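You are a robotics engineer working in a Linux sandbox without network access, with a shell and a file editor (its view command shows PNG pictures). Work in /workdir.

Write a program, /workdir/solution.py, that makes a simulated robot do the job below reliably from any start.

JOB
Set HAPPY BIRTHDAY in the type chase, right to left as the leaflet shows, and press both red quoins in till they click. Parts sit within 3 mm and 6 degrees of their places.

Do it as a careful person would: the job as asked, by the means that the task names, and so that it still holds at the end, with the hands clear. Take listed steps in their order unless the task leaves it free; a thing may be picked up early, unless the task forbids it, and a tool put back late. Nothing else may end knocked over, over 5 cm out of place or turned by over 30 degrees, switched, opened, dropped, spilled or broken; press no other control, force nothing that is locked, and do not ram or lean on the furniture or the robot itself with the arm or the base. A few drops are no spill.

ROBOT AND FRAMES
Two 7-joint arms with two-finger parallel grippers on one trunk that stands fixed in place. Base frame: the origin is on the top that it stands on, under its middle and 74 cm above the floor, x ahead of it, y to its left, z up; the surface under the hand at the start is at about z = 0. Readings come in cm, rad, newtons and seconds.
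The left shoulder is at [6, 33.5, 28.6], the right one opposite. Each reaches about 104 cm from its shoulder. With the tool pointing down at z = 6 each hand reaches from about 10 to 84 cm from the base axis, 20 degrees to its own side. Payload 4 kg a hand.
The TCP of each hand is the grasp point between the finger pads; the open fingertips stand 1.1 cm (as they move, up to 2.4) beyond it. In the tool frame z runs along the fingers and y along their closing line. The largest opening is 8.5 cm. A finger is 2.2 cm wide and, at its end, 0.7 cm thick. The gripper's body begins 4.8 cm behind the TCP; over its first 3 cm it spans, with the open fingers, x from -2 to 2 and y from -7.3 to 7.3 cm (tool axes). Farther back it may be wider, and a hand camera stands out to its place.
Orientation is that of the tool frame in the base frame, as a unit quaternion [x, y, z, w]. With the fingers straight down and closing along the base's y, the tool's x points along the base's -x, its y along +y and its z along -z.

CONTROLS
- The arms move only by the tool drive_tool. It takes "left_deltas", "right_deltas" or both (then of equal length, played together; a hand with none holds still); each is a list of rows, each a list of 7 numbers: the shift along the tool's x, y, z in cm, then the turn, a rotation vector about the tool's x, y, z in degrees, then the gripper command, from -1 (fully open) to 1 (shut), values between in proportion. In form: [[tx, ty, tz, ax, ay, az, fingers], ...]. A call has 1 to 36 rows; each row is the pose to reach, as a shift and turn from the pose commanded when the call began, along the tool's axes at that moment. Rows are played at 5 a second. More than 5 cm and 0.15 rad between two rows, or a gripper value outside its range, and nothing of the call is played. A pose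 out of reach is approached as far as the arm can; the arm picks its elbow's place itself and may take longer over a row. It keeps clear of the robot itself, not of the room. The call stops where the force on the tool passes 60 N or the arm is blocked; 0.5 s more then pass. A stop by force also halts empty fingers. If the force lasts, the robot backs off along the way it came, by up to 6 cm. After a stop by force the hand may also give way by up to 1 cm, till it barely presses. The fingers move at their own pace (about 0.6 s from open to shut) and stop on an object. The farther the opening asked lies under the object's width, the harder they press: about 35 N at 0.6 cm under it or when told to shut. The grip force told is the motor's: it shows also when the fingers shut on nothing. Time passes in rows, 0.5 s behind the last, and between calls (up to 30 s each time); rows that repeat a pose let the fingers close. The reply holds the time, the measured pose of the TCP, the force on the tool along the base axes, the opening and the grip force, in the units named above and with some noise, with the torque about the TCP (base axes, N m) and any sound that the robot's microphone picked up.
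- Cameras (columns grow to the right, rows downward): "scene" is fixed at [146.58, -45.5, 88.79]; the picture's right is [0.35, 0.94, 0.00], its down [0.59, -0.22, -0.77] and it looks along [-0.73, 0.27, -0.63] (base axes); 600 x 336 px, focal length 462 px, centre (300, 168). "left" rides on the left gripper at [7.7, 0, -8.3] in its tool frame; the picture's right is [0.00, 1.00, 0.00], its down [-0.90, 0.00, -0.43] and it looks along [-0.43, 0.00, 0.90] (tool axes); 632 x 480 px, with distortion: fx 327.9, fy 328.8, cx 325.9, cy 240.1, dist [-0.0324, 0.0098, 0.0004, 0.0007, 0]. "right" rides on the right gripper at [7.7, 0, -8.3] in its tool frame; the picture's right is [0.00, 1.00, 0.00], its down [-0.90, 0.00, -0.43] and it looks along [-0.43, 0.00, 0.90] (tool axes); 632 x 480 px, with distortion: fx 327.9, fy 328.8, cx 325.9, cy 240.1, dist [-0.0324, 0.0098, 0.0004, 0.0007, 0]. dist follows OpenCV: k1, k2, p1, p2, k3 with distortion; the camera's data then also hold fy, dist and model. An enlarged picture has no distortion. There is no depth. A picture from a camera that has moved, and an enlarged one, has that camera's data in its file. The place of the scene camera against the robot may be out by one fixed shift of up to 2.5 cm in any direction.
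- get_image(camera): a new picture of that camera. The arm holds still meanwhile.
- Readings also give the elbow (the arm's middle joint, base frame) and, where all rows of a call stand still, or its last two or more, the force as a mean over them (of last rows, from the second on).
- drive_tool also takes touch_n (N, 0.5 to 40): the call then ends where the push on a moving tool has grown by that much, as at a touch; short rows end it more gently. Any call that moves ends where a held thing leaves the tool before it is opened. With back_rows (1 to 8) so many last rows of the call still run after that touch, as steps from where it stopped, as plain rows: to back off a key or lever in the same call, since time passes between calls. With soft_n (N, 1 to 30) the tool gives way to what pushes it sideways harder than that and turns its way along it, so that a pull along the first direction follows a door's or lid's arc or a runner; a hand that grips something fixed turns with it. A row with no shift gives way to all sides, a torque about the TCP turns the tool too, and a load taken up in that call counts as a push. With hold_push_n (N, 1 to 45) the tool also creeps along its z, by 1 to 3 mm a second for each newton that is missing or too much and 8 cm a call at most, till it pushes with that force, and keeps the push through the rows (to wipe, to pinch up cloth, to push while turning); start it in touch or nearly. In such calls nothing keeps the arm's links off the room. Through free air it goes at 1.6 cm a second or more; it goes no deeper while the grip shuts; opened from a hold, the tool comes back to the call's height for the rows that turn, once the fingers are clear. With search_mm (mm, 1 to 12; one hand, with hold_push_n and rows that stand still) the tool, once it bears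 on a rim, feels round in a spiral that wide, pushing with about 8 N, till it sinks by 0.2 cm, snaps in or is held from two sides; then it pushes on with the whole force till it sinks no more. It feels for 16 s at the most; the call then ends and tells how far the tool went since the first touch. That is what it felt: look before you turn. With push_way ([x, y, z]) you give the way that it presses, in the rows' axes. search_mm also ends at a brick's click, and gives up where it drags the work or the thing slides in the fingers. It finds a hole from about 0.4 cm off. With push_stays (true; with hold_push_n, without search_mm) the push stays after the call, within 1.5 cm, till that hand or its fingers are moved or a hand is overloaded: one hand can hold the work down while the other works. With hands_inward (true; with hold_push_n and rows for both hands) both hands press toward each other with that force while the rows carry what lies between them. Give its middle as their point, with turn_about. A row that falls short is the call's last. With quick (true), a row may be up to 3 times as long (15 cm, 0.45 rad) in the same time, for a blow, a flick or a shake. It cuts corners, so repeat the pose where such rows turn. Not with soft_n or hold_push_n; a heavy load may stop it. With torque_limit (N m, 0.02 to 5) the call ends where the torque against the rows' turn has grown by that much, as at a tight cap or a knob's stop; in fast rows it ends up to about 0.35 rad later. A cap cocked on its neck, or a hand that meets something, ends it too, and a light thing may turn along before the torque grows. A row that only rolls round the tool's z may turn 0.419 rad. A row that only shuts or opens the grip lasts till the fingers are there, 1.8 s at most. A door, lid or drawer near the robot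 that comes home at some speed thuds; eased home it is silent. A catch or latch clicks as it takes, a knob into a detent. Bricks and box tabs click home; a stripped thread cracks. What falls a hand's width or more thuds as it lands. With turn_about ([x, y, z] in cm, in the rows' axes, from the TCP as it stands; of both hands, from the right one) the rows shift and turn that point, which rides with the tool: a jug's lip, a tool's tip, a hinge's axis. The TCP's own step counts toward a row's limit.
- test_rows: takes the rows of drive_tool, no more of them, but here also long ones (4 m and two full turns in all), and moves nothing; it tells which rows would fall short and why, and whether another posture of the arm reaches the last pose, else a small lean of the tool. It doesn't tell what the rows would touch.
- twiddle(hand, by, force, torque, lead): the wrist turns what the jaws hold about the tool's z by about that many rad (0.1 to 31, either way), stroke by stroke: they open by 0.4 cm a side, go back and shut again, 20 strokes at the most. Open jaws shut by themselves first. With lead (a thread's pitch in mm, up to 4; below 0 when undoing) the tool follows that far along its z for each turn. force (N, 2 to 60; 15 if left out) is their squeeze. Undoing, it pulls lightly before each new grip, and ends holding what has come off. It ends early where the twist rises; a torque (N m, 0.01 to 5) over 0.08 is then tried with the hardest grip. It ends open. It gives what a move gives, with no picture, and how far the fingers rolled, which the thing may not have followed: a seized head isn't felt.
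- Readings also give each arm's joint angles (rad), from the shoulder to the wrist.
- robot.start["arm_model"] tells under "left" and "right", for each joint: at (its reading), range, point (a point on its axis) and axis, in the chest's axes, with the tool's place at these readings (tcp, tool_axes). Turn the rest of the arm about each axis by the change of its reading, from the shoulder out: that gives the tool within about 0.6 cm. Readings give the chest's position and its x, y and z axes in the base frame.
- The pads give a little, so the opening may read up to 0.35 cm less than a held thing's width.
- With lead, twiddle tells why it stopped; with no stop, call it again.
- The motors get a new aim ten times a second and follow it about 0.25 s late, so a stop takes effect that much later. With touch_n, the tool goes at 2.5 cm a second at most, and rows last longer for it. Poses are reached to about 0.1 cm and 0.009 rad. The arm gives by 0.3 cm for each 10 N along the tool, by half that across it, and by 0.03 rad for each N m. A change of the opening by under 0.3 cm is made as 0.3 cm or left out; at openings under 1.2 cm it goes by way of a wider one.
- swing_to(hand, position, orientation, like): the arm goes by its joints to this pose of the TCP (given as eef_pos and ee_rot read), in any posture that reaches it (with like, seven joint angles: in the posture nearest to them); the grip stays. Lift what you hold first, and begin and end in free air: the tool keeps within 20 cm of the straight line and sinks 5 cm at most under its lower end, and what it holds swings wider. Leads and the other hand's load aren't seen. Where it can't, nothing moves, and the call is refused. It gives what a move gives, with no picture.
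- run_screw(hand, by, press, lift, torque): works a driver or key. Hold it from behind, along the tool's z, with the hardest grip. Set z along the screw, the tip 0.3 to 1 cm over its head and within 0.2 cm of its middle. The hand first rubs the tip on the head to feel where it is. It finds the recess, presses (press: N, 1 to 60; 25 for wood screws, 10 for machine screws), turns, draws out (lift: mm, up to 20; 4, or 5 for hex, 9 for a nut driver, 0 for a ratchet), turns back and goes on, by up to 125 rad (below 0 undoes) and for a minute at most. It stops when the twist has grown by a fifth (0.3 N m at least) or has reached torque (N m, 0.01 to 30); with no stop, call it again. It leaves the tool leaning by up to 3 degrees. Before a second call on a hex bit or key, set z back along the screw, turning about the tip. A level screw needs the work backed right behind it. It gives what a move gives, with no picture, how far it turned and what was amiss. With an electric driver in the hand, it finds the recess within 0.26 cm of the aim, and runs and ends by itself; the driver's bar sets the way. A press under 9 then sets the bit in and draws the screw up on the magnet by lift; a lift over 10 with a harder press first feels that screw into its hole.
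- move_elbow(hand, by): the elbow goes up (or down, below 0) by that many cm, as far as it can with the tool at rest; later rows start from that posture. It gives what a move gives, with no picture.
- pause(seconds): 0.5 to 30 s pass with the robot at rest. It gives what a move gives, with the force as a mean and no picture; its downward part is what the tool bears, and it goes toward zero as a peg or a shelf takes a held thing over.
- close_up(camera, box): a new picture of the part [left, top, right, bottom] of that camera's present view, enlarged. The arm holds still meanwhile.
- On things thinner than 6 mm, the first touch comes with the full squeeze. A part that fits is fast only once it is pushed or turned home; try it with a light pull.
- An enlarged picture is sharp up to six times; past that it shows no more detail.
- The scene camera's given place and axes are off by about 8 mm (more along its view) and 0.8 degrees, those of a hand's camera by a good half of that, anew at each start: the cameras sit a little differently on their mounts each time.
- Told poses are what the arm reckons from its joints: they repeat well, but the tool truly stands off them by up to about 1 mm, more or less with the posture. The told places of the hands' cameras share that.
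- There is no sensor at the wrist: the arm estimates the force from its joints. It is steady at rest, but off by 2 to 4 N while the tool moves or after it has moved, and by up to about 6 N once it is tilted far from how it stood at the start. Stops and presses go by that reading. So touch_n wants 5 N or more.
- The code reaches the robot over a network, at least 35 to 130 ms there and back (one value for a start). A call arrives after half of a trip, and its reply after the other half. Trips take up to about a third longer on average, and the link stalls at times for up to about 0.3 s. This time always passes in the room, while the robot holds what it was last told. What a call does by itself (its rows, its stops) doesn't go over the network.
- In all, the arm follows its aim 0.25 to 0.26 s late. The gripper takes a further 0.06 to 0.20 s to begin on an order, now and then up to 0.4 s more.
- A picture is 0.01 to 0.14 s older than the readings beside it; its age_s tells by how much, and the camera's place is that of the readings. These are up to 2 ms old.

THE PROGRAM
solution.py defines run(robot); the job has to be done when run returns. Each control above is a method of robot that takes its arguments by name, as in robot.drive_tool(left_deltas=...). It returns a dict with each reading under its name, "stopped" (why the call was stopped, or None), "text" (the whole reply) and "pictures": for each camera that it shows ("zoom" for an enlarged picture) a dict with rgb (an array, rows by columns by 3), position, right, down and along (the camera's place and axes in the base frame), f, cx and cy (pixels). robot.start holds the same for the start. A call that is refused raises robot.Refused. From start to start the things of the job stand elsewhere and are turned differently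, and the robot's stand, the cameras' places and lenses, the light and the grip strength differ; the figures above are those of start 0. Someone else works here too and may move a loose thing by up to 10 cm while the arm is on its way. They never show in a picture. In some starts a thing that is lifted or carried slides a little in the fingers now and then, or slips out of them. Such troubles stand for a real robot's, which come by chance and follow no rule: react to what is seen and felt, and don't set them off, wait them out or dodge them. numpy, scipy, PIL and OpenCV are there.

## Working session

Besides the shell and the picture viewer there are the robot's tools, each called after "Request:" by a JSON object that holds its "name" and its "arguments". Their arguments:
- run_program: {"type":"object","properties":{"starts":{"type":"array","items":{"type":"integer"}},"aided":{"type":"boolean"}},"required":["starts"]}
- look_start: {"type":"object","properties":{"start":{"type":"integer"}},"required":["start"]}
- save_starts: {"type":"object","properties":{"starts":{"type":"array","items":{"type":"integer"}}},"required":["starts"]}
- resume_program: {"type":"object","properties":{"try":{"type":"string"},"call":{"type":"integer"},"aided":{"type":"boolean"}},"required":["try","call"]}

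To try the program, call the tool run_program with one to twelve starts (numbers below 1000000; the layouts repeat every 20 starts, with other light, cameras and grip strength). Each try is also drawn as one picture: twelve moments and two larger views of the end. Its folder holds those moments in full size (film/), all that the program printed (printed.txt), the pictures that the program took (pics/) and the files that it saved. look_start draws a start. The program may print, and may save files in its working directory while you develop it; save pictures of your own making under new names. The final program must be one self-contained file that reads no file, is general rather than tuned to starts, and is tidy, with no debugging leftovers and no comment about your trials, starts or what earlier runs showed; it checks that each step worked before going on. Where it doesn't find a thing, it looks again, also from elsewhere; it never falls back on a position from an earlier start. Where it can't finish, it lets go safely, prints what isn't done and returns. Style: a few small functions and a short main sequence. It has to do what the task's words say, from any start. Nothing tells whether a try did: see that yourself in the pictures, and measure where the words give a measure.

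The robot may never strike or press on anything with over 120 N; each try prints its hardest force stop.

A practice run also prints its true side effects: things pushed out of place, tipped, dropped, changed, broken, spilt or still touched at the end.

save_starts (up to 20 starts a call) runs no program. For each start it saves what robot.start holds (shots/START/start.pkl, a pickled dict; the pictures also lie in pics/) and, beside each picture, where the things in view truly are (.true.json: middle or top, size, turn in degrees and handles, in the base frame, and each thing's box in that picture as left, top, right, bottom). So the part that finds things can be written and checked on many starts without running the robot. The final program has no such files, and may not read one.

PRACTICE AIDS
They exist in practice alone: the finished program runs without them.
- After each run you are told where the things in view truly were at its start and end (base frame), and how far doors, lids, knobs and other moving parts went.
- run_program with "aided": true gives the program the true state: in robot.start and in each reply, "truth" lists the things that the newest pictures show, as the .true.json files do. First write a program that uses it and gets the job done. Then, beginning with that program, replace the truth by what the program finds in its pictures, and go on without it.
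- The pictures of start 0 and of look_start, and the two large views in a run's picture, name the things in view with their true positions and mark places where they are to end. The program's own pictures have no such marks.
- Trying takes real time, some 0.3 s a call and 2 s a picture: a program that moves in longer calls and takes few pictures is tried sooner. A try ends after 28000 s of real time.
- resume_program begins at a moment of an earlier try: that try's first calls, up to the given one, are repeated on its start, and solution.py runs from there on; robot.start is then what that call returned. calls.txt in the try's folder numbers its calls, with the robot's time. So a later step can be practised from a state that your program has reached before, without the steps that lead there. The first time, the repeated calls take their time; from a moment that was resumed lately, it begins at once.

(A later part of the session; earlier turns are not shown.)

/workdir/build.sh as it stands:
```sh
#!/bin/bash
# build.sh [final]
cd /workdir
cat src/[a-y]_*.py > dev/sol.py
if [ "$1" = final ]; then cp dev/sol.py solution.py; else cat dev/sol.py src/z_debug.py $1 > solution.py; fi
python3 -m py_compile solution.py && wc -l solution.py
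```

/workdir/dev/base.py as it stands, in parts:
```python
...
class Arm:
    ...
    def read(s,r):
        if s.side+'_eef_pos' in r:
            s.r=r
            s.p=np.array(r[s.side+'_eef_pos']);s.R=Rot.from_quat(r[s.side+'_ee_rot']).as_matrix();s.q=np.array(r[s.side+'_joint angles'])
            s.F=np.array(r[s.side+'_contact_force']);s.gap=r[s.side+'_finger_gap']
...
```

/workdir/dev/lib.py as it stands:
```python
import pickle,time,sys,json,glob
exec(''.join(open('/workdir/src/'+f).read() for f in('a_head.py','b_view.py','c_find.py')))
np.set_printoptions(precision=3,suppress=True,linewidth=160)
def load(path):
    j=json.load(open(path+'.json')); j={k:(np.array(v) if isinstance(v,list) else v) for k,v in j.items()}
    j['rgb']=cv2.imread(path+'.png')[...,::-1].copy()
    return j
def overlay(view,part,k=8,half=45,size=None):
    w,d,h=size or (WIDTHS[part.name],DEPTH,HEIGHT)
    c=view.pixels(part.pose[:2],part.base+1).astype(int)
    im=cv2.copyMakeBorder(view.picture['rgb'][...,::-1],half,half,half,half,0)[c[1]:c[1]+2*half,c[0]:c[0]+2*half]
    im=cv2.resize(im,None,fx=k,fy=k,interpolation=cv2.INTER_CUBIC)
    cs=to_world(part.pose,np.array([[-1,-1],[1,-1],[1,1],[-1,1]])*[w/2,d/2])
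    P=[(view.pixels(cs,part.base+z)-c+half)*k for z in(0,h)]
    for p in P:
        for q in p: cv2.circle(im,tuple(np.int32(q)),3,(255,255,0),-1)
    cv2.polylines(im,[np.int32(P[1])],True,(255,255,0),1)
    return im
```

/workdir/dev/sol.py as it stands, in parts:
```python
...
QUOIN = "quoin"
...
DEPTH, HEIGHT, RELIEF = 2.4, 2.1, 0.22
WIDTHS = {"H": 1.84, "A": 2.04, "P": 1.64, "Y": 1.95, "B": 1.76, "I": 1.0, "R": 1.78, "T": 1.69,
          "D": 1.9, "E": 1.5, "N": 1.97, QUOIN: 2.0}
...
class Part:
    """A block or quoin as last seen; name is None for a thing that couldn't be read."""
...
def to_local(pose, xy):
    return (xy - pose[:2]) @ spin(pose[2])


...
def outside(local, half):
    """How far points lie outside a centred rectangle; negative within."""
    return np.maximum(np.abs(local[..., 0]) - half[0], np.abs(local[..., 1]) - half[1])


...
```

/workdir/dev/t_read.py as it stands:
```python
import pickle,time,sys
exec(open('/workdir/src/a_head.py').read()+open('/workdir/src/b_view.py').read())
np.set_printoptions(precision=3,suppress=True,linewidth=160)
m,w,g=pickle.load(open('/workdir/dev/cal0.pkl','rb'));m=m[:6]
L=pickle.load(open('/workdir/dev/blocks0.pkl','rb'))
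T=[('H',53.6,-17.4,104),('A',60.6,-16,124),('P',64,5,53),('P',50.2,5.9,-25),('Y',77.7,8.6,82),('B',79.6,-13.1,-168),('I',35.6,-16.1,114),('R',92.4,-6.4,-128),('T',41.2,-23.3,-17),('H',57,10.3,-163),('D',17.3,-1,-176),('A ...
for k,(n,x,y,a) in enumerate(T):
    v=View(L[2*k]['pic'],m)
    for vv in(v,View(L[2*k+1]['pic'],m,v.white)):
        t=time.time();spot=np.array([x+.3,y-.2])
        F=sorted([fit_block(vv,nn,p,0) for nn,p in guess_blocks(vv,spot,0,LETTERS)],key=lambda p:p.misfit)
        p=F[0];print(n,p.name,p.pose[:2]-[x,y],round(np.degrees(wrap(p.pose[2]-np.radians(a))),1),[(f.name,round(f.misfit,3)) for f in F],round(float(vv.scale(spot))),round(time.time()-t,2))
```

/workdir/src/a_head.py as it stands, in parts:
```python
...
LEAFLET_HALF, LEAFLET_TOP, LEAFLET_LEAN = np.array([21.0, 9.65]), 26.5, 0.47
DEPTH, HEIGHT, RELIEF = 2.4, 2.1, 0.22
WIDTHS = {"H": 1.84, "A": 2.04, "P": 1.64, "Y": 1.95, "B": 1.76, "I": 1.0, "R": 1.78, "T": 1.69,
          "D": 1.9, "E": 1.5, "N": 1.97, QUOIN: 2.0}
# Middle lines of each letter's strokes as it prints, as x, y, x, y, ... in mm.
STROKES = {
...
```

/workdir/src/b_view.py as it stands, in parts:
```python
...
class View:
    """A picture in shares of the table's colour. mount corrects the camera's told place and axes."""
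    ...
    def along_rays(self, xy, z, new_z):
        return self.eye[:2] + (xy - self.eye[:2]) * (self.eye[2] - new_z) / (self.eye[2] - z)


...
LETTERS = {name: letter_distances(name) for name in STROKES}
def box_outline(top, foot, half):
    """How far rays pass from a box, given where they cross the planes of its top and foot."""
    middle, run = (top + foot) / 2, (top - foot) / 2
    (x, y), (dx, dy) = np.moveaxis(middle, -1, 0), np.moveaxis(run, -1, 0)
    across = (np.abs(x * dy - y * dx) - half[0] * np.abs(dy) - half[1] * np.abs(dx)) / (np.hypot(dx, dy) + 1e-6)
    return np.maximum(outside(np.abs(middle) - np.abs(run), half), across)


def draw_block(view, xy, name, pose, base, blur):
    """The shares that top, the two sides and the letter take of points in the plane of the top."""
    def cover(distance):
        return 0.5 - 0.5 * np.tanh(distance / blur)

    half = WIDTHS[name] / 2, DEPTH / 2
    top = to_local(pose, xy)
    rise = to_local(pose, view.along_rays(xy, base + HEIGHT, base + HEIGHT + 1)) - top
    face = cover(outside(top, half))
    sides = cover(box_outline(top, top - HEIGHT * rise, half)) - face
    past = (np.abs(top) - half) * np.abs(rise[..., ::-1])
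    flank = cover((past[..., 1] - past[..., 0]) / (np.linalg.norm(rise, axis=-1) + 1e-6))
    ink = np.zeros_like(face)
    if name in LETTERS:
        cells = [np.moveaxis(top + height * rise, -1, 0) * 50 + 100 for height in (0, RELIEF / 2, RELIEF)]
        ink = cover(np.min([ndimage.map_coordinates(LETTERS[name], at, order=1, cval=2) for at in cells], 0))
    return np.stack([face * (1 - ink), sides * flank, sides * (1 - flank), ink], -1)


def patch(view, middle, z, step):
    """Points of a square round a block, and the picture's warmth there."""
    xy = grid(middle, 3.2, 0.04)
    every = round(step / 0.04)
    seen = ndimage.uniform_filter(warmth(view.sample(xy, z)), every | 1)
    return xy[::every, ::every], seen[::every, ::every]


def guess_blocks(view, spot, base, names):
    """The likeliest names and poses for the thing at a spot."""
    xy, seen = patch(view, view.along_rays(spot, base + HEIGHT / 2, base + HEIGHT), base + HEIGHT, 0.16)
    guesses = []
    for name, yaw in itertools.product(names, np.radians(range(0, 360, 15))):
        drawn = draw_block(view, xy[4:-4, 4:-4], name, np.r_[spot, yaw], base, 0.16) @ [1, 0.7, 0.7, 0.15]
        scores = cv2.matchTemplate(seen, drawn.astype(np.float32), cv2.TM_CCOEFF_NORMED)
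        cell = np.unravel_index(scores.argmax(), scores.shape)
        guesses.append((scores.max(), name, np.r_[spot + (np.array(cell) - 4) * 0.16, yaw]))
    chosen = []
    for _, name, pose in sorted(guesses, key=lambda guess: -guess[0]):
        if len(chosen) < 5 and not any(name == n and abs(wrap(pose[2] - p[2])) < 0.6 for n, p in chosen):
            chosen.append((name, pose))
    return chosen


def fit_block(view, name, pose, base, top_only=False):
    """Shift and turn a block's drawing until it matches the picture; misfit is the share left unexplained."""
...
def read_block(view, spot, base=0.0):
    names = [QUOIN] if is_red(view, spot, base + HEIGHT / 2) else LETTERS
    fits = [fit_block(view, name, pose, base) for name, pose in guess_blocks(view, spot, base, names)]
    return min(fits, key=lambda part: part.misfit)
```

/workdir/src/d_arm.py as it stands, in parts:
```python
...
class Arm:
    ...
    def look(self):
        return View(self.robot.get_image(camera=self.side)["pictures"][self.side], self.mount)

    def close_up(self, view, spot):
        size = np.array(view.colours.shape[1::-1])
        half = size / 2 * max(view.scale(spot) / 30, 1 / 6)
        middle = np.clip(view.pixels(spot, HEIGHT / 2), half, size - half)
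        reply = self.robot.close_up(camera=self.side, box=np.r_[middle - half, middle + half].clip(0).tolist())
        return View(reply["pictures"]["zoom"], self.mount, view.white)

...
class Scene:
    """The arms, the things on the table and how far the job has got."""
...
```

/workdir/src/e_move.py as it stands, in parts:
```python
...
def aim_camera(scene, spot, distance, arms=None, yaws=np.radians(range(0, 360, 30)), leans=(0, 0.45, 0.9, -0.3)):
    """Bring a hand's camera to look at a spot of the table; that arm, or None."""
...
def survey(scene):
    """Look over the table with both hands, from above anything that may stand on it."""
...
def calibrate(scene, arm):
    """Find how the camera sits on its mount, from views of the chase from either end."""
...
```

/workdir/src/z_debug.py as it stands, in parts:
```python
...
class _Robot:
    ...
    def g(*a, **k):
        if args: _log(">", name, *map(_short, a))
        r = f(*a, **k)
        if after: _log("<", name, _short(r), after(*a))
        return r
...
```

View /workdir/view/a.png

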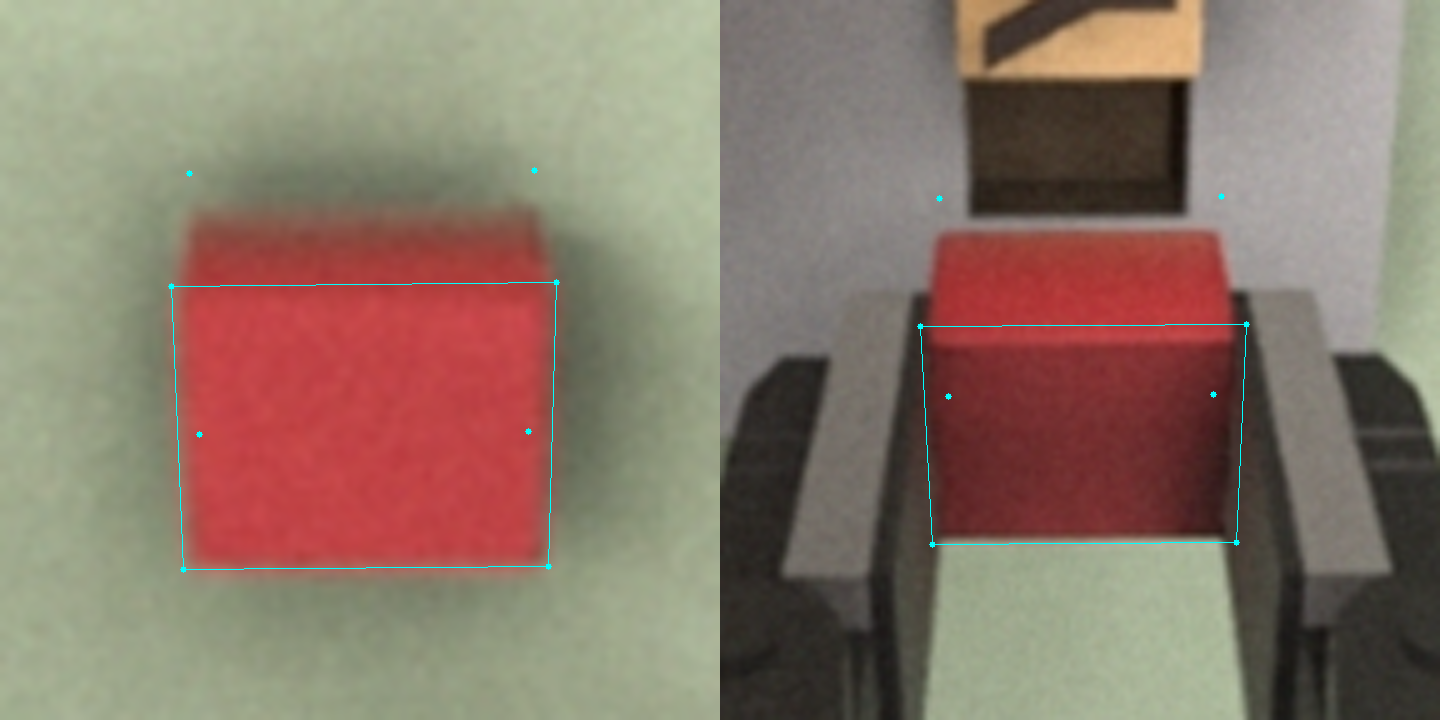

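```bash
cd /workdir && ls runs/014_start20/pics/*.png | tail -20; cut -c1-200 runs/014_start20/printed.txt | head -40; ls dev
```

```text
runs/014_start20/pics/000_left.png
runs/014_start20/pics/000_right.png
runs/014_start20/pics/000_scene.png
runs/014_start20/pics/003_left.png
runs/014_start20/pics/006_right.png
runs/014_start20/pics/024_right.png
runs/014_start20/pics/030_right.png
runs/014_start20/pics/041_right.png
runs/014_start20/pics/043_right.png
runs/014_start20/pics/046_right.png
runs/014_start20/pics/050_right.png
runs/014_start20/pics/057_right.png
0.8 go [42.26 18.03 37.08] err [0.02 0.01 0.07] [-0.115 -0.114  0.115] F [ 1.5 -0.9 -0.5] gap 8.51 0.1 []
3.0 swing [38, 29, 44] err [-0.03  0.    0.07] [ 0.344 -0.115 -0.115] q [ 0.051  0.028 -0.079  1.403  0.009  1.709  3.016] dq [-0.073  0.002 -0.079 -0.005  0.009  0.001 -0.001] gap 8.51 F [ 0.6 -1.3 -
6.8 swing [45, -20, 34] err [-0.04 -0.01  0.03] [-0.344  0.     0.115] q [ 0.316  0.241 -0.009  1.473  0.007  1.429  2.819] dq [-0.006  0.001 -0.009 -0.002  0.007  0.003 -0.001] gap 8.51 F [-0.1 -0.2 
9.0 swing [55, -6, 14] err [-0.01 -0.01 -0.08] [0.115 0.115 0.229] q [ 0.504  0.735  0.009  1.328 -0.009  1.077  2.649] dq [ 0.    -0.001  0.009  0.001 -0.009 -0.002  0.011] gap 8.51 F [-0.2 -1.3 -0.5
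14.3 swing [55, -6, 14] err [ 0.   -0.02  0.  ] [-0.     0.162 -0.162] q [ 0.49   0.738 -0.017  1.323  0.012  1.084  1.061] dq [-0.014  0.002 -0.017 -0.004  0.012  0.005 -0.006] gap 8.51 F [-0.5 -0.9 
19.6 swing [55, -6, 14] err [ 0.    0.   -0.01] [ 0.115  0.115 -0.115] q [ 0.504  0.735  0.007  1.326 -0.009  1.08  -0.496] dq [ 0.    -0.001  0.007 -0.001 -0.009  0.001  0.008] gap 8.51 F [ 0.2 -1.2 
24.8 swing [55, -6, 14] err [-0.01  0.06 -0.02] [ 0.243 -0.081 -0.081] q [ 0.524  0.733  0.04   1.332 -0.033  1.075 -2.051] dq [ 0.02  -0.003  0.04   0.005 -0.033 -0.004  0.023] gap 8.51 F [ 0.7 -1.2 
28.1 swing [32, -20, 8] err [0.04 0.01 0.06] [ 0.243 -0.243 -0.081] q [ 0.496  0.384  0.047  2.327 -0.047  0.428 -1.981] dq [ 0.032 -0.006  0.047  0.004 -0.047 -0.001  0.053] gap 8.51 F [ 1.3 -0.7  0.
43.3 swing [74, -25, 8] err [ 0.    0.02 -0.03] [ 0.     0.    -0.229] q [ 0.103  1.129 -0.042  0.689  0.038  1.325  3.007] dq [-0.014  0.002 -0.042 -0.003  0.038  0.002 -0.017] gap 8.51 F [ 0.   0.3 
56.0 swing [28, 17, 8] err [ 0.01  0.03 -0.06] [-0.115 -0.229 -0.115] q [ 1.166  0.789  0.017  1.443 -0.012  0.909 -1.147] dq [ 0.01   0.001  0.017 -0.002 -0.012  0.     0.009] gap 8.51 F [-0.4 -1.4 -
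66.1 swing [32, 17, 8] err [-0.01 -0.03 -0.02] [0.115 0.    0.   ] q [ 1.096  0.82   0.014  1.375 -0.012  0.946  2.063] dq [ 0.005 -0.002  0.014  0.004 -0.012 -0.003  0.013] gap 8.51 F [ 1.4 -0.6 -0.9
67.6 go [32. 17.  8.] err [-0.02 -0.03 -0.02] [0.115 0.    0.   ] F [ 1.4 -0.6 -0.8] gap 3.36 0.0 []
79.0 swing [53.6, -17.4, 8] err [ 0.07 -0.03 -0.01] [-0.071 -0.09   0.129] q [ 0.332  0.705  0.028  1.627 -0.023  0.81  -1.62 ] dq [ 0.015 -0.001  0.028  0.002 -0.023 -0.001  0.023] gap 3.36 F [ 0.3 -
80.1 go [ 53.6  -17.4    3.55] err [-0.02 -0.01 -0.08] [-0.071 -0.09   0.129] F [-0.1 -1.4  0.4] gap 3.36 0.0 []
81.7 go [ 53.6  -17.4    3.55] err [-0.02 -0.02  0.04] [-0.071 -0.09   0.129] F [ 0.9 -0.8  0.7] gap 2.39 37.5 []
82.6 go [ 53.6 -17.4   8. ] err [0.01 0.04 0.07] [-0.071 -0.09   0.129] F [ 1.4 -1.1 -0.9] gap 2.39 38.1 []
95.7 swing [55, -9, 8] err [ 0.01 -0.05 -0.04] [ 0.115  0.    -0.229] q [ 0.422  0.789 -0.052  1.449  0.045  0.904  2.651] dq [-0.033  0.002 -0.052  0.002  0.045 -0.003 -0.035] gap 2.39 F [ 0.2 -0.1 -
105.8 swing [41, -10, 8] err [-0.06  0.   -0.01] [ 0.115 -0.229  0.115] q [ 0.595  0.571  0.021  1.922 -0.017  0.646 -0.56 ] dq [ 0.014 -0.002  0.021  0.005 -0.017 -0.005  0.021] gap 2.39 F [-0.7 -0.6
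116.3 swing [47, -19, 8] err [-0.04  0.02 -0.03] [0.115 0.115 0.115] q [ 0.316  0.597 -0.012  1.868  0.007  0.679  2.812] dq [-0.013  0.001 -0.012  0.     0.007  0.001 -0.001] gap 2.39 F [-0.7 -0.5 -0
117.3 go [ 47.  -19.    3.6] err [-0.04  0.04 -0.01] [0.115 0.115 0.115] F [-1.1 -0.5 -0.8] gap 2.39 37.6 []
118.7 go [ 47.  -19.    3.6] err [-0.05  0.03 -0.02] [0.115 0.115 0.115] F [-1.1 -0.4 -0.8] gap 3.61 0.0 []
119.6 go [ 47. -19.   8.] err [0.02 0.01 0.05] [0.229 0.    0.115] F [-0.1 -0.3 -0.9] gap 3.56 0.0 []
50 [ 0.72   0.262 -0.643]
-50 [-0.72  -0.262 -0.643]
124.3 swing [88.026 -8.44   7.75 ] err [-0.036 -0.03  -0.04 ] [ 0.054 -0.178  0.114] q [ 0.202  1.114 -0.065  1.138 -1.307  0.124  1.482] dq [-0.034  0.003 -0.065  0.004  0.049 -0.033 -0.001] gap 3.56
125.7 go [88.026 -8.44   7.75 ] err [-0.046 -0.01  -0.04 ] [ 0.054 -0.178  0.114] F [-1.8 -2.3  0.7] gap 4.21 0.1 []
126.9 go [91.497 -6.821  5.536] err [-0.007  0.081  0.054] [ 0.133 -0.054  0.172] F [-2.2 -1.   0.7] gap 4.21 0.1 []
128.8 go [91.497 -6.821  2.536] err [-0.007  0.031 -0.086] [ 0.079 -0.066  0.023] F [-1.6 -0.7  0. ] gap 4.16 0.1 []
130.6 go [91.497 -6.821  2.536] err [ 0.003  0.011 -0.016] [ 0.054 -0.178  0.114] F [-1.7 -0.6  0.2] gap 2.97 38.3 []
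131.8 go [90.109 -7.468  7.536] err [-0.049 -0.052 -0.056] [ 0.032 -0.076  0.124] F [-2.  -1.6  0.4] gap 2.97 37.5 []
137.9 swing [68, -23, np.float64(7.5356238925925005)] err [-0.01  -0.06   0.034] [ 0.113  0.018 -0.199] q [ 0.143  0.808 -0.005  2.054  0.028 -0.593 -0.007] dq [-0.008 -0.001 -0.005  0.    -0.004  0.0
140.6 go [ 68.    -23.      2.586] err [-0.02   0.01  -0.026] [ 0.113  0.018 -0.199] F [-3.   0.2 -0.3] gap 2.97 37.6 []
142.0 go [ 68.    -23.      2.586] err [-0.01   0.01  -0.016] [ 0.113  0.018 -0.199] F [-2.8  0.1 -0.2] gap 4.0 0.1 []
143.0 go [ 68.    -23.      8.586] err [-0.05  -0.03   0.014] [ 0.     0.112 -0.243] F [-2.8 -1.4  0.4] gap 4.0 0.0 []
152.3 swing [68, -23, 9] err [-0.02  0.02 -0.02] [-0.115  0.     0.229] q [ 0.152  0.951 -0.017  1.051  0.016  1.141  2.978] dq [-0.008  0.001 -0.017  0.     0.016  0.001 -0.004] gap 4.0 F [ 0.1 -0.2 
156.2 swing [20, -5, 9] err [ 0.   -0.01  0.03] [ 0.    -0.115  0.229] q [ 1.121  0.391  0.021  2.244 -0.014  0.506  2.056] dq [ 0.014 -0.002  0.021 -0.    -0.014  0.002  0.022] gap 4.0 F [ 0.1 -0.2 -
166.9 swing [12, 0, 9] err [ 0.   -0.01  0.  ] [ 0.115 -0.115  0.344] q [ 1.391  0.424  0.005  2.178 -0.003  0.536 -1.379] dq [ 0.    -0.002  0.005  0.002 -0.003 -0.003  0.012] gap 4.0 F [-0.1 -0.5  0
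176.7 swing [12, 0, 9] err [ 0.01  0.03 -0.02] [ 0.     0.115 -0.115] q [ 1.333  0.429 -0.068  2.173  0.054  0.541  1.698] dq [-0.058  0.003 -0.068 -0.003  0.054  0.002 -0.053] gap 4.0 F [-0.3  0.1  0
solution.py:45: RuntimeWarning: invalid value encountered in arccos
  v=np.array(p)-h*R[:,2]-S;c=(v@v-u*u-f*f)/(2*u*f);b=np.arccos(c);az=np.arctan2(v[1],v[0]);t=np.arctan2(np.hypot(*v[:2]),v[2])-np.arctan2(f*np.sin(b),u+f*c)
ba.py
base.py
blocks0.pkl
cal0.pkl
chase0.pkl
col.py
e1.py
e2.py
e3.py
e4.py
e5.py
e6.py
e7.py
e8.py
glyph.py
ik.py
lf.py
lib.py
m.py
mont.py
sol.py
t_find.py
t_read.py
tab.py
z.py
```

```bash
cd /workdir && cat > dev/x1.py <<'E'
def run(robot):
    robot=_Robot(robot)
    scene=Scene(robot); survey(scene)
    arm=scene.arms[0]; calibrate(scene,arm)
    q=np.array([71.9,1.3]); out=[]
    for yaw in np.radians([11,-79,191,101]):
        for lean in(-0.6,0.0,0.6):
            if aim_camera(scene,q,17,[arm],[yaw],[lean]):
                v=arm.look(); z=arm.close_up(v,q); out.append((v.picture,z.picture))
    _pickle.dump((arm.mount,out),open('quoin.pkl','wb'))
E
./build.sh dev/x1.py
```

```text
1075 solution.py
```

Request:
{"name": "run_program", "arguments": {"starts": [20]}}

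```text
start 20: the program ran to its end; ended at 61 s after 53 calls; force stops 0; side effects: none; picture: runs/016_start20/film.png
truly, at the start (base frame, cm): wooden letter h block middle [53.6, -17.4, 1.2], turned 104.0 degrees; wooden letter a block middle [60.6, -16.0, 1.2], turned 124.0 degrees; wooden letter p block middle [64.0, 5.0, 1.2], turned 53.0 degrees; wooden letter p block middle [50.2, 5.9, 1.2], turned -25.0 degrees; wooden letter y block middle [77.7, 8.6, 1.2], turned 82.0 degrees; wooden letter b block middle [79.6, -13.1, 1.2], turned -168.0 degrees; wooden letter i block middle [35.6, -16.1, 1.2], turned 114.0 degrees; wooden letter r block middle [92.4, -6.4, 1.2], turned -128.0 degrees; wooden letter t block middle [41.2, -23.3, 1.2], turned -17.0 degrees; wooden letter h block middle [57.0, 10.3, 1.2], turned -163.0 degrees; wooden letter d block middle [17.3, -1.0, 1.2], turned -176.0 degrees; wooden letter a block middle [41.9, -3.1, 1.2], turned -6.0 degrees; wooden letter y block middle [29.2, 8.4, 1.2], turned 34.0 degrees; red quoin middle [71.9, 1.3, 1.0], turned -169.0 degrees; red quoin middle [77.8, -30.4, 1.0], turned -63.0 degrees; type leaflet middle [55.7, 25.5, 13.3], turned 4.0 degrees
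truly, at the end (base frame, cm): wooden letter h block middle [53.6, -17.4, 1.2], turned 104.0 degrees; wooden letter a block middle [60.6, -16.0, 1.2], turned 124.0 degrees; wooden letter p block middle [64.0, 5.0, 1.2], turned 53.0 degrees; wooden letter p block middle [50.2, 5.9, 1.2], turned -25.0 degrees; wooden letter y block middle [77.7, 8.6, 1.2], turned 82.0 degrees; wooden letter b block middle [79.6, -13.1, 1.2], turned -168.0 degrees; wooden letter r block middle [92.4, -6.4, 1.2], turned -128.0 degrees; wooden letter h block middle [57.0, 10.3, 1.2], turned -163.0 degrees; wooden letter d block middle [17.3, -1.0, 1.2], turned -176.0 degrees; wooden letter a block middle [41.9, -3.1, 1.2], turned -6.0 degrees; wooden letter y block middle [29.2, 8.4, 1.2], turned 34.0 degrees; red quoin middle [71.9, 1.3, 1.0], turned -169.0 degrees; red quoin middle [77.8, -30.4, 1.0], turned -63.0 degrees; wooden letter e block middle [72.3, -11.9, 1.2], turned 2.0 degrees; type leaflet middle [55.7, 25.5, 13.3], turned 4.0 degrees
 18 (right) [ 0.  -0.3  0.3] (0 0.30)
[  34   23.9    24]     swing r [61.02 -6.   10.09] err [ 0.01 -0.03 -0.05] q [ 0.46  0.9   0.01  1.12 -0.01  1.12  2.69] gap 8.51 F [ 0.  -0.5 -0.6]
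[  35   23.9    24] > aim_camera  [59. -6.] 18 (right) [3.14 2.84 3.44] (0 0.30)
[  36   33.0    28]     swing r [56.11 -6.89 10.09] err [-0.02 -0.01 -0.02] q [ 0.48  0.79  0.    1.35 -0.01  0.99 -0.17] gap 8.51 F [ 0.2 -0.5 -0.3]
[  37   33.0    29] > aim_camera  [50. -6.] 18 (right) [3.14 2.84 3.44] (0 0.30)
[  38   34.6    29]     swing r [47.11 -6.89 10.09] err [-0.   -0.02  0.03] q [ 0.56  0.65  0.    1.66 -0.    0.83 -0.26] gap 8.51 F [-1.3 -0.8  0.9]
[  39   34.6    30] < calibrate None [55.12 -6.07  0.  ] [-0.14  0.63 -0.54] [-0.94 -0.12  0.33]
[  39   34.6    30] > aim_camera  [71.9  1.3] 17 (right) (0.19) (-0.60)
[  40   42.7    33]     swing r [70.06  0.94  9.56] err [-0.03 -0.04 -0.06] q [ 0.55  0.87 -0.04  1.41  0.7   0.37  2.17] gap 8.51 F [-0.9 -0.8  0.1]
[  42   42.7    34] > aim_camera  [71.9  1.3] 17 (right) (0.19) (0.00)
[  42   42.7    34] > aim_camera  [71.9  1.3] 17 (right) (0.19) (0.60)
[  42   42.7    34] > aim_camera  [71.9  1.3] 17 (right) (-1.38) (-0.60)
[  42   42.7    34] > aim_camera  [71.9  1.3] 17 (right) (-1.38) (0.00)
[  42   42.7    34] > aim_camera  [71.9  1.3] 17 (right) (-1.38) (0.60)
[  43   45.8    36]     swing r [71.47 -9.62 15.91] err [ 0.02 -0.02 -0.02] q [ 0.34  0.9  -0.02  0.95  0.04  1.08  1.97] gap 8.51 F [-1.3  0.  -1.2]
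[  44   48.5    37]     swing r [73.29 -5.86  5.85] err [-0.   -0.   -0.04] q [ 0.13  1.33 -0.01  0.48 -0.6   1.4   1.75] gap 8.51 F [ 0.7 -1.5  0.4]
[  46   48.5    38] > aim_camera  [71.9  1.3] 17 (right) (3.33) (-0.60)
[  46   48.5    38] > aim_camera  [71.9  1.3] 17 (right) (3.33) (0.00)
[  47   52.4    39]     swing r [70.96 -2.12  8.99] err [-0.01 -0.04 -0.  ] q [ 0.32  1.24  0.03  0.45 -0.33  1.45  0.73] gap 8.51 F [ 0.5 -0.3 -0.5]
[  48   56.1    41]     swing r [68.68  0.67  9.12] err [0.02 0.01 0.06] q [ 0.49  1.24  0.01  0.4  -0.02  1.5  -0.29] gap 8.51 F [-0.6 -0.5  0.3]
[  50   56.1    42] > aim_camera  [71.9  1.3] 17 (right) (3.33) (0.60)
[  50   56.1    42] > aim_camera  [71.9  1.3] 17 (right) (1.76) (-0.60)
[  51   60.5    44]     swing r [72.26 -0.54  9.56] err [0.03 0.   0.02] q [ 0.2   1.28 -0.06  0.47 -0.56  1.4  -1.5 ] gap 8.51 F [ 0.8 -1.3  0.3]
[  53   60.5    45] > aim_camera  [71.9  1.3] 17 (right) (1.76) (0.00)
[  53   60.5    45] > aim_camera  [71.9  1.3] 17 (right) (1.76) (0.60)
```

```bash
cd /workdir && python3 - <<'E'
exec(open('/workdir/dev/lib.py').read())
m,out=pickle.load(open(glob.glob('/workdir/runs/016_start20/**/quoin.pkl',recursive=True)[0],'rb'))
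ims=[]
for a,b in out:
    v=View(a,m);z=View(b,m,v.white)
    p=read_block(z,np.array([72,1.2]));print(p,read_block(v,np.array([72,1.2])).pose,v.eye)
    ims.append(overlay(z,Part(QUOIN,np.r_[72.02,1.23,np.radians(11.4)]),k=4,half=80,size=(2,2.4,2.05)))
cv2.imwrite('/workdir/view/a.png',np.vstack([np.hstack(ims[:2]),np.hstack(ims[2:4])]))
E
```

```text
Part(name='quoin', pose=array([71.87 ,  1.161,  0.195]), base=0.0, misfit=np.float64(0.1193013466970169)) [71.858  1.156  0.19 ] [59.141 -1.478 12.681]
Part(name='quoin', pose=array([72.078,  1.115,  0.188]), base=0.0, misfit=np.float64(0.027517513282338524)) [72.043  1.097  0.19 ] [73.038 -4.987 17.391]
Part(name='quoin', pose=array([72.127,  1.252,  0.193]), base=0.0, misfit=np.float64(0.014428029811990041)) [72.126  1.245  3.335] [76.036  2.168 18.125]
Part(name='quoin', pose=array([72.09 ,  1.057,  3.336]), base=0.0, misfit=np.float64(0.0991258348789794)) [72.092  1.062  3.333] [ 74.662 -11.593  12.751]
```

View /workdir/view/a.png

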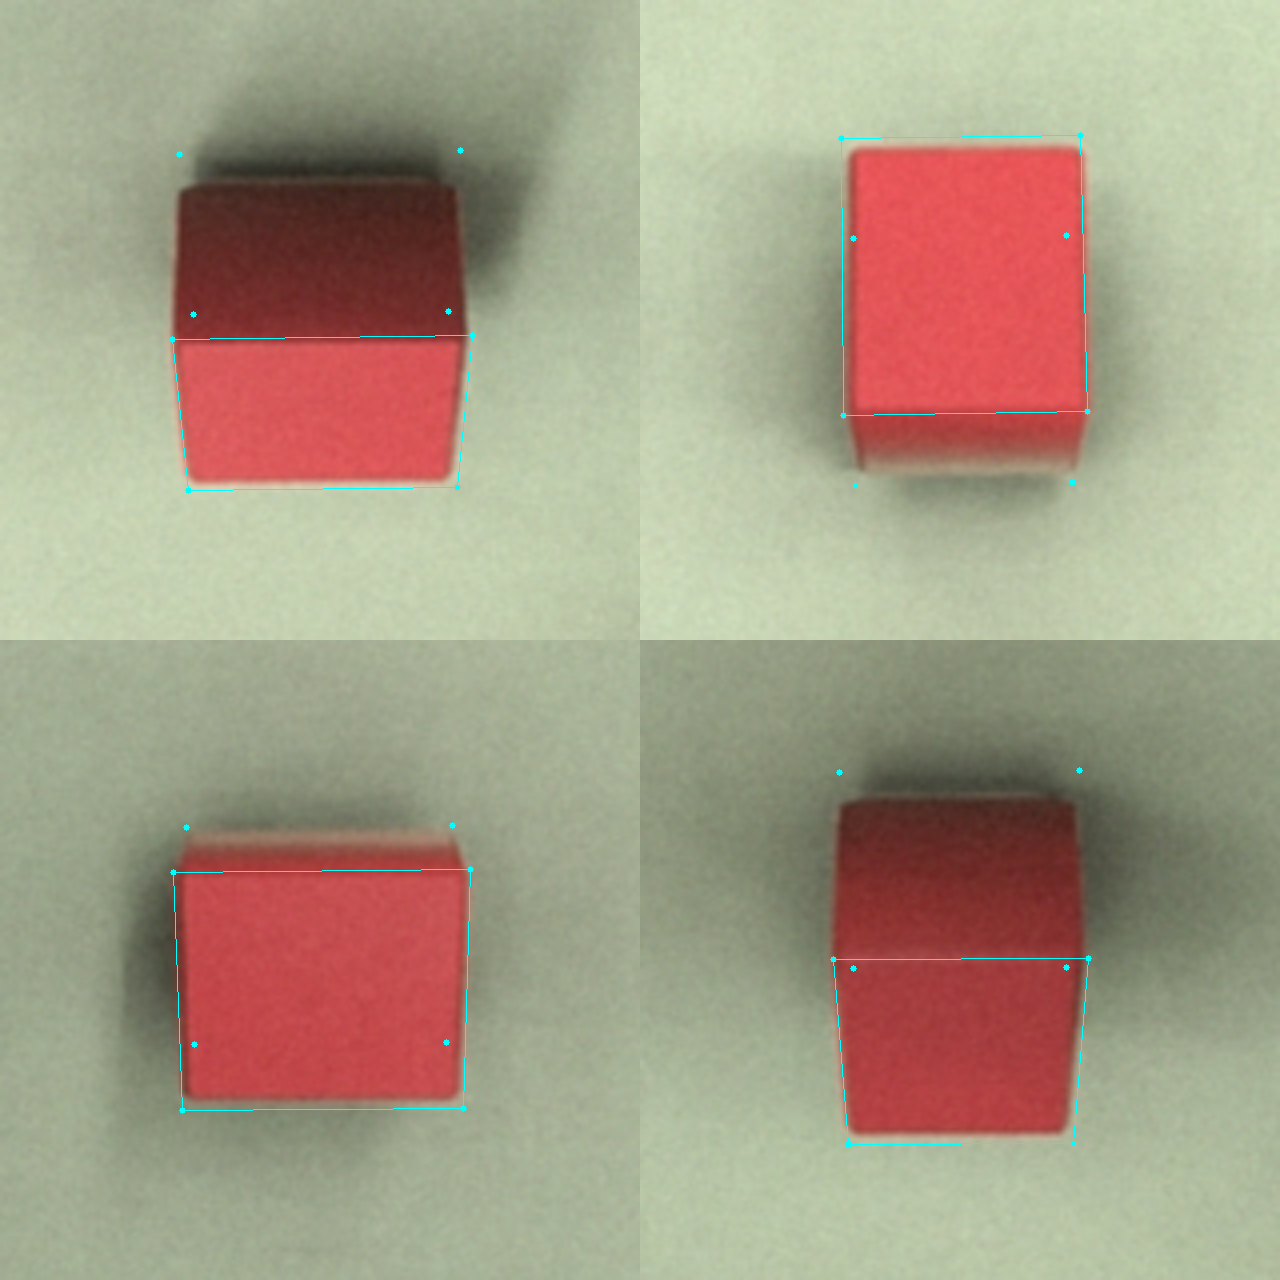

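```bash
cd /workdir && cat > dev/t_q.py <<'E'
exec(open('/workdir/dev/lib.py').read())
CH,GRAD,SHR,QH=0.2,1,0.0,2.1
def draw_block(view, xy, name, pose, base, blur):
    def cover(distance):
        return 0.5 - 0.5 * np.tanh(distance / blur)
    half = WIDTHS[name] / 2-SHR, DEPTH / 2-SHR
    top = to_local(pose, xy)
    rise = to_local(pose, view.along_rays(xy, base + HEIGHT, base + HEIGHT + 1)) - top
    if name==QUOIN: top=top+(QH-HEIGHT)*rise
    face = cover(outside(top, half))
    sides = cover(box_outline(top, top - (HEIGHT-CH) * rise, half)) - face
    past = (np.abs(top) - half) * np.abs(rise[..., ::-1])
    flank = cover((past[..., 1] - past[..., 0]) / (np.linalg.norm(rise, axis=-1) + 1e-6))
    down = ((np.abs(top) - half) / (np.abs(rise) + 1e-6)).max(-1).clip(0, HEIGHT) / HEIGHT
    ink = np.zeros_like(face)
    if name in LETTERS:
        cells = [np.moveaxis(top + height * rise, -1, 0) * 50 + 100 for height in (0, RELIEF / 2, RELIEF)]
        ink = cover(np.min([ndimage.map_coordinates(LETTERS[name], at, order=1, cval=2) for at in cells], 0))
    return np.stack([face * (1 - ink), sides * flank, sides * (1 - flank), ink]+[sides*down]*GRAD, -1)
m,out=pickle.load(open(glob.glob('/workdir/runs/016_start20/**/quoin.pkl',recursive=True)[0],'rb'))
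m0=pickle.load(open('/workdir/dev/cal0.pkl','rb'))[0][:6]
L=pickle.load(open('/workdir/dev/blocks0.pkl','rb'))
T=[('H',53.6,-17.4,104),('A',60.6,-16,124),('P',64,5,53),('P',50.2,5.9,-25),('Y',77.7,8.6,82),('B',79.6,-13.1,-168),('I',35.6,-16.1,114),('R',92.4,-6.4,-128),('T',41.2,-23.3,-17),('H',57,10.3,-163),('D',17.3,-1,-176),('A',41.9,-3.1,-6),('Y',29.2,8.4,34),('E',72.3,-11.9,2),('N',26.3,-12.2,-1)]
for CH,GRAD,SHR,QH in[(0,0,0,2.1),(.2,0,0,2.1),(.2,1,0,2.1),(.2,1,0,2.05),(.2,1,.03,2.05),(.2,1,.05,2.05),(.3,1,.03,2.05),(.2,1,.03,2.0)]:
    F=[fit_block(View(a,m),QUOIN,np.r_[72,1.2,.19],0) for a,b in out]
    P=np.array([f.pose for f in F])
    G=[fit_block(View(L[2*k]['pic'],m0),n,np.r_[x,y,np.radians(a)],0) for k,(n,x,y,a) in enumerate(T)]
    E=np.array([g.pose[:2] for g in G])-[t[1:3] for t in T]
    print(CH,GRAD,SHR,QH,'mean',P.mean(0),'dev',(P-P.mean(0))[:,:2].round(2).tolist(),np.round([f.misfit for f in F],3),'| letters',E.mean(0),E.std(0),np.mean([g.misfit for g in G]).round(3))
E
python3 dev/t_q.py
```

```text
0 0 0 2.1 mean [72.03   1.141  0.191] dev [[-0.17, 0.01], [0.01, -0.04], [0.1, 0.1], [0.06, -0.08]] [0.116 0.026 0.015 0.1  ] | letters [0.047 0.024] [0.055 0.041] 0.086
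0.2 0 0 2.1 mean [72.033  1.146  0.191] dev [[-0.15, 0.01], [0.01, -0.04], [0.09, 0.1], [0.06, -0.07]] [0.07  0.022 0.013 0.074] | letters [0.037 0.021] [0.065 0.039] 0.067
0.2 1 0 2.1 mean [72.032  1.137  0.192] dev [[-0.16, 0.02], [0.01, -0.03], [0.09, 0.11], [0.06, -0.1]] [0.033 0.009 0.007 0.021] | letters [0.033 0.021] [0.071 0.04 ] 0.064
0.2 1 0 2.05 mean [72.039  1.161  0.192] dev [[-0.11, 0.01], [-0.0, -0.03], [0.06, 0.08], [0.04, -0.06]] [0.031 0.007 0.006 0.019] | letters [0.033 0.021] [0.071 0.04 ] 0.064
0.2 1 0.03 2.05 mean [72.033  1.174  0.191] dev [[-0.09, -0.0], [-0.0, -0.02], [0.04, 0.06], [0.04, -0.04]] [0.037 0.003 0.003 0.013] | letters [0.039 0.02 ] [0.074 0.039] 0.071
0.2 1 0.05 2.05 mean [72.029  1.183  0.19 ] dev [[-0.08, -0.01], [0.0, -0.01], [0.03, 0.05], [0.05, -0.03]] [0.048 0.007 0.006 0.015] | letters [0.042 0.02 ] [0.074 0.039] 0.083
0.3 1 0.03 2.05 mean [72.035  1.175  0.191] dev [[-0.08, -0.0], [-0.0, -0.02], [0.04, 0.06], [0.04, -0.04]] [0.018 0.003 0.003 0.012] | letters [0.037 0.019] [0.072 0.038] 0.069
0.2 1 0.03 2.0 mean [72.039  1.198  0.191] dev [[-0.04, -0.01], [-0.01, -0.02], [0.02, 0.03], [0.03, 0.0]] [0.037 0.003 0.003 0.013] | letters [0.039 0.02 ] [0.074 0.039] 0.071
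```

```bash
cd /workdir
python3 - <<'E'
import re
p='/workdir/src/a_head.py';s=open(p).read()
s=s.replace('DEPTH, HEIGHT, RELIEF = 2.4, 2.1, 0.22','DEPTH, HEIGHT, RELIEF, CHAMFER = 2.4, 2.1, 0.22, 0.25')
open(p,'w').write(s)
p='/workdir/src/b_view.py';s=open(p).read()
old=s[s.index('def draw_block'):s.index('def patch')]
new='''def draw_block(view, xy, name, pose, base, blur):
    """The shares that top, two sides, the sides' shading and the letter take of points in the plane of the top."""
    def cover(distance):
        return 0.5 - 0.5 * np.tanh(distance / blur)

    half, height = SIZES[name][:2] / 2, SIZES[name][2]
    top, above = (to_local(pose, view.along_rays(xy, base + HEIGHT, base + height + up)) for up in (0, 1))
    rise = above - top
    face = cover(outside(top, half))
    sides = cover(box_outline(top, top - (height - CHAMFER) * rise, half)) - face
    past = (np.abs(top) - half) * np.abs(rise[..., ::-1])
    flank = cover((past[..., 1] - past[..., 0]) / (np.linalg.norm(rise, axis=-1) + 1e-6))
    shading = ((np.abs(top) - half) / (height * np.abs(rise) + 1e-6)).max(-1).clip(0, 1)
    ink = np.zeros_like(face)
    if name in LETTERS:
        cells = [np.moveaxis(top + up * rise, -1, 0) * 50 + 100 for up in (0, RELIEF / 2, RELIEF)]
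        ink = cover(np.min([ndimage.map_coordinates(LETTERS[name], at, order=1, cval=2) for at in cells], 0))
    return np.stack([face * (1 - ink), sides * flank, sides * (1 - flank), sides * shading, ink], -1)


'''
s=s.replace(old,new).replace('@ [1, 0.7, 0.7, 0.15]','@ [1, 0.8, 0.8, -0.2, 0.15]')
s=s.replace('''    half = WIDTHS[name] / 2, DEPTH / 2
    near =''','''    half = SIZES[name][:2] / 2
    near =''')
open(p,'w').write(s)
p='/workdir/src/a_head.py';s=open(p).read()
s=s.replace('''# Middle lines''','''SIZES = {name: np.array([width, DEPTH, HEIGHT]) for name, width in WIDTHS.items()}
SIZES[QUOIN] -= [0.06, 0.06, 0.1]
# Middle lines''')
open(p,'w').write(s)
E
python3 dev/t_read.py | cut -c1-170
```

```text
H H [0.121 0.031] 0.6 [('H', np.float64(0.047)), ('H', np.float64(0.054)), ('N', np.float64(0.201)), ('N', np.float64(0.201)), ('R', np.float64(0.274))] 15 0.23
H H [0.109 0.017] 0.5 [('H', np.float64(0.048)), ('H', np.float64(0.056)), ('N', np.float64(0.272)), ('N', np.float64(0.272)), ('R', np.float64(0.314))] 109 0.22
A A [0.029 0.007] 0.2 [('A', np.float64(0.032)), ('Y', np.float64(0.2)), ('R', np.float64(0.301)), ('N', np.float64(0.338)), ('P', np.float64(0.363))] 15 0.21
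A A [ 0.032 -0.012] 0.3 [('A', np.float64(0.028)), ('Y', np.float64(0.287)), ('R', np.float64(0.365)), ('N', np.float64(0.447)), ('P', np.float64(0.456))] 109 0.22
P P [ 0.054 -0.013] 1.8 [('P', np.float64(0.048)), ('R', np.float64(0.202)), ('E', np.float64(0.262)), ('I', np.float64(0.345)), ('I', np.float64(0.345))] 15 0.22
P P [ 0.055 -0.021] 0.9 [('P', np.float64(0.035)), ('R', np.float64(0.221)), ('B', np.float64(0.296)), ('E', np.float64(0.326)), ('I', np.float64(0.445))] 107 0.25
P P [-0.    -0.015] 0.9 [('P', np.float64(0.043)), ('R', np.float64(0.181)), ('E', np.float64(0.26)), ('H', np.float64(0.286)), ('H', np.float64(0.291))] 15 0.24
P P [-0.025 -0.042] 0.6 [('P', np.float64(0.04)), ('R', np.float64(0.206)), ('B', np.float64(0.301)), ('E', np.float64(0.321)), ('H', np.float64(0.364))] 107 0.24
Y Y [-0.081 -0.051] 0.7 [('Y', np.float64(0.026)), ('A', np.float64(0.094)), ('T', np.float64(0.159)), ('Y', np.float64(0.189)), ('T', np.float64(0.241))] 12 0.26
Y Y [-0.091 -0.059] 0.8 [('Y', np.float64(0.04)), ('A', np.float64(0.148)), ('T', np.float64(0.27)), ('Y', np.float64(0.297)), ('T', np.float64(0.388))] 101 0.26
B B [-0.153 -0.01 ] -179.5 [('B', np.float64(0.066)), ('B', np.float64(0.068)), ('R', np.float64(0.098)), ('D', np.float64(0.112)), ('R', np.float64(0.129))] 12 0.23
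B B [-0.137  0.038] -0.1 [('B', np.float64(0.05)), ('B', np.float64(0.104)), ('R', np.float64(0.16)), ('D', np.float64(0.184)), ('R', np.float64(0.187))] 102 0.22
I I [0.061 0.061] -0.2 [('I', np.float64(0.039)), ('I', np.float64(0.039)), ('E', np.float64(0.401)), ('P', np.float64(0.414)), ('R', np.float64(0.439))] 16 0.23
I I [0.053 0.045] -0.2 [('I', np.float64(0.05)), ('I', np.float64(0.05)), ('E', np.float64(0.497)), ('P', np.float64(0.504)), ('R', np.float64(0.512))] 106 0.24
R A [-0.394  0.051] -1.7 [('A', np.float64(0.283)), ('P', np.float64(0.299)), ('H', np.float64(0.304)), ('B', np.float64(0.328)), ('R', np.float64(0.332))] 9 0.3
R R [-0.143  0.06 ] 4.5 [('R', np.float64(0.36)), ('N', np.float64(0.404)), ('N', np.float64(0.404)), ('B', np.float64(0.416)), ('A', np.float64(0.442))] 99 0.33
T T [0.122 0.055] 0.6 [('T', np.float64(0.029)), ('Y', np.float64(0.16)), ('T', np.float64(0.216)), ('E', np.float64(0.276)), ('R', np.float64(0.29))] 15 0.22
T T [0.115 0.046] 0.7 [('T', np.float64(0.026)), ('Y', np.float64(0.223)), ('T', np.float64(0.273)), ('E', np.float64(0.358)), ('R', np.float64(0.365))] 109 0.22
H H [ 0.023 -0.056] -0.5 [('H', np.float64(0.05)), ('H', np.float64(0.052)), ('N', np.float64(0.165)), ('N', np.float64(0.165)), ('R', np.float64(0.197))] 14 0.23
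H H [ 0.029 -0.066] -0.2 [('H', np.float64(0.048)), ('H', np.float64(0.05)), ('N', np.float64(0.209)), ('N', np.float64(0.209)), ('R', np.float64(0.25))] 100 0.24
D D [0.049 0.076] -0.3 [('D', np.float64(0.043)), ('B', np.float64(0.244)), ('D', np.float64(0.244)), ('R', np.float64(0.328)), ('B', np.float64(0.37))] 16 0.23
D D [0.05  0.075] 0.0 [('D', np.float64(0.056)), ('D', np.float64(0.311)), ('B', np.float64(0.319)), ('R', np.float64(0.41)), ('B', np.float64(0.466))] 106 0.23
A A [0.137 0.012] 0.1 [('A', np.float64(0.039)), ('Y', np.float64(0.208)), ('P', np.float64(0.359)), ('R', np.float64(0.36)), ('B', np.float64(0.368))] 15 0.23
A A [ 0.076 -0.012] 0.2 [('A', np.float64(0.028)), ('Y', np.float64(0.284)), ('B', np.float64(0.427)), ('R', np.float64(0.429)), ('P', np.float64(0.447))] 109 0.23
Y Y [0.069 0.018] -0.4 [('Y', np.float64(0.026)), ('A', np.float64(0.143)), ('T', np.float64(0.183)), ('R', np.float64(0.275)), ('T', np.float64(0.29))] 15 0.23
Y Y [0.066 0.014] -0.3 [('Y', np.float64(0.031)), ('A', np.float64(0.177)), ('T', np.float64(0.269)), ('R', np.float64(0.341)), ('N', np.float64(0.413))] 101 0.25
E E [-0.015  0.066] -0.2 [('E', np.float64(0.063)), ('P', np.float64(0.176)), ('B', np.float64(0.203)), ('I', np.float64(0.249)), ('I', np.float64(0.249))] 14 0.21
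E E [-0.015  0.043] 0.1 [('E', np.float64(0.052)), ('B', np.float64(0.231)), ('P', np.float64(0.244)), ('I', np.float64(0.362)), ('I', np.float64(0.362))] 108 0.2
N N [0.084 0.022] 179.9 [('N', np.float64(0.07)), ('N', np.float64(0.07)), ('H', np.float64(0.248)), ('H', np.float64(0.248)), ('R', np.float64(0.412))] 16 0.23
N N [0.066 0.002] -179.7 [('N', np.float64(0.061)), ('N', np.float64(0.061)), ('H', np.float64(0.325)), ('H', np.float64(0.329)), ('R', np.float64(0.508))] 106 0.24
```

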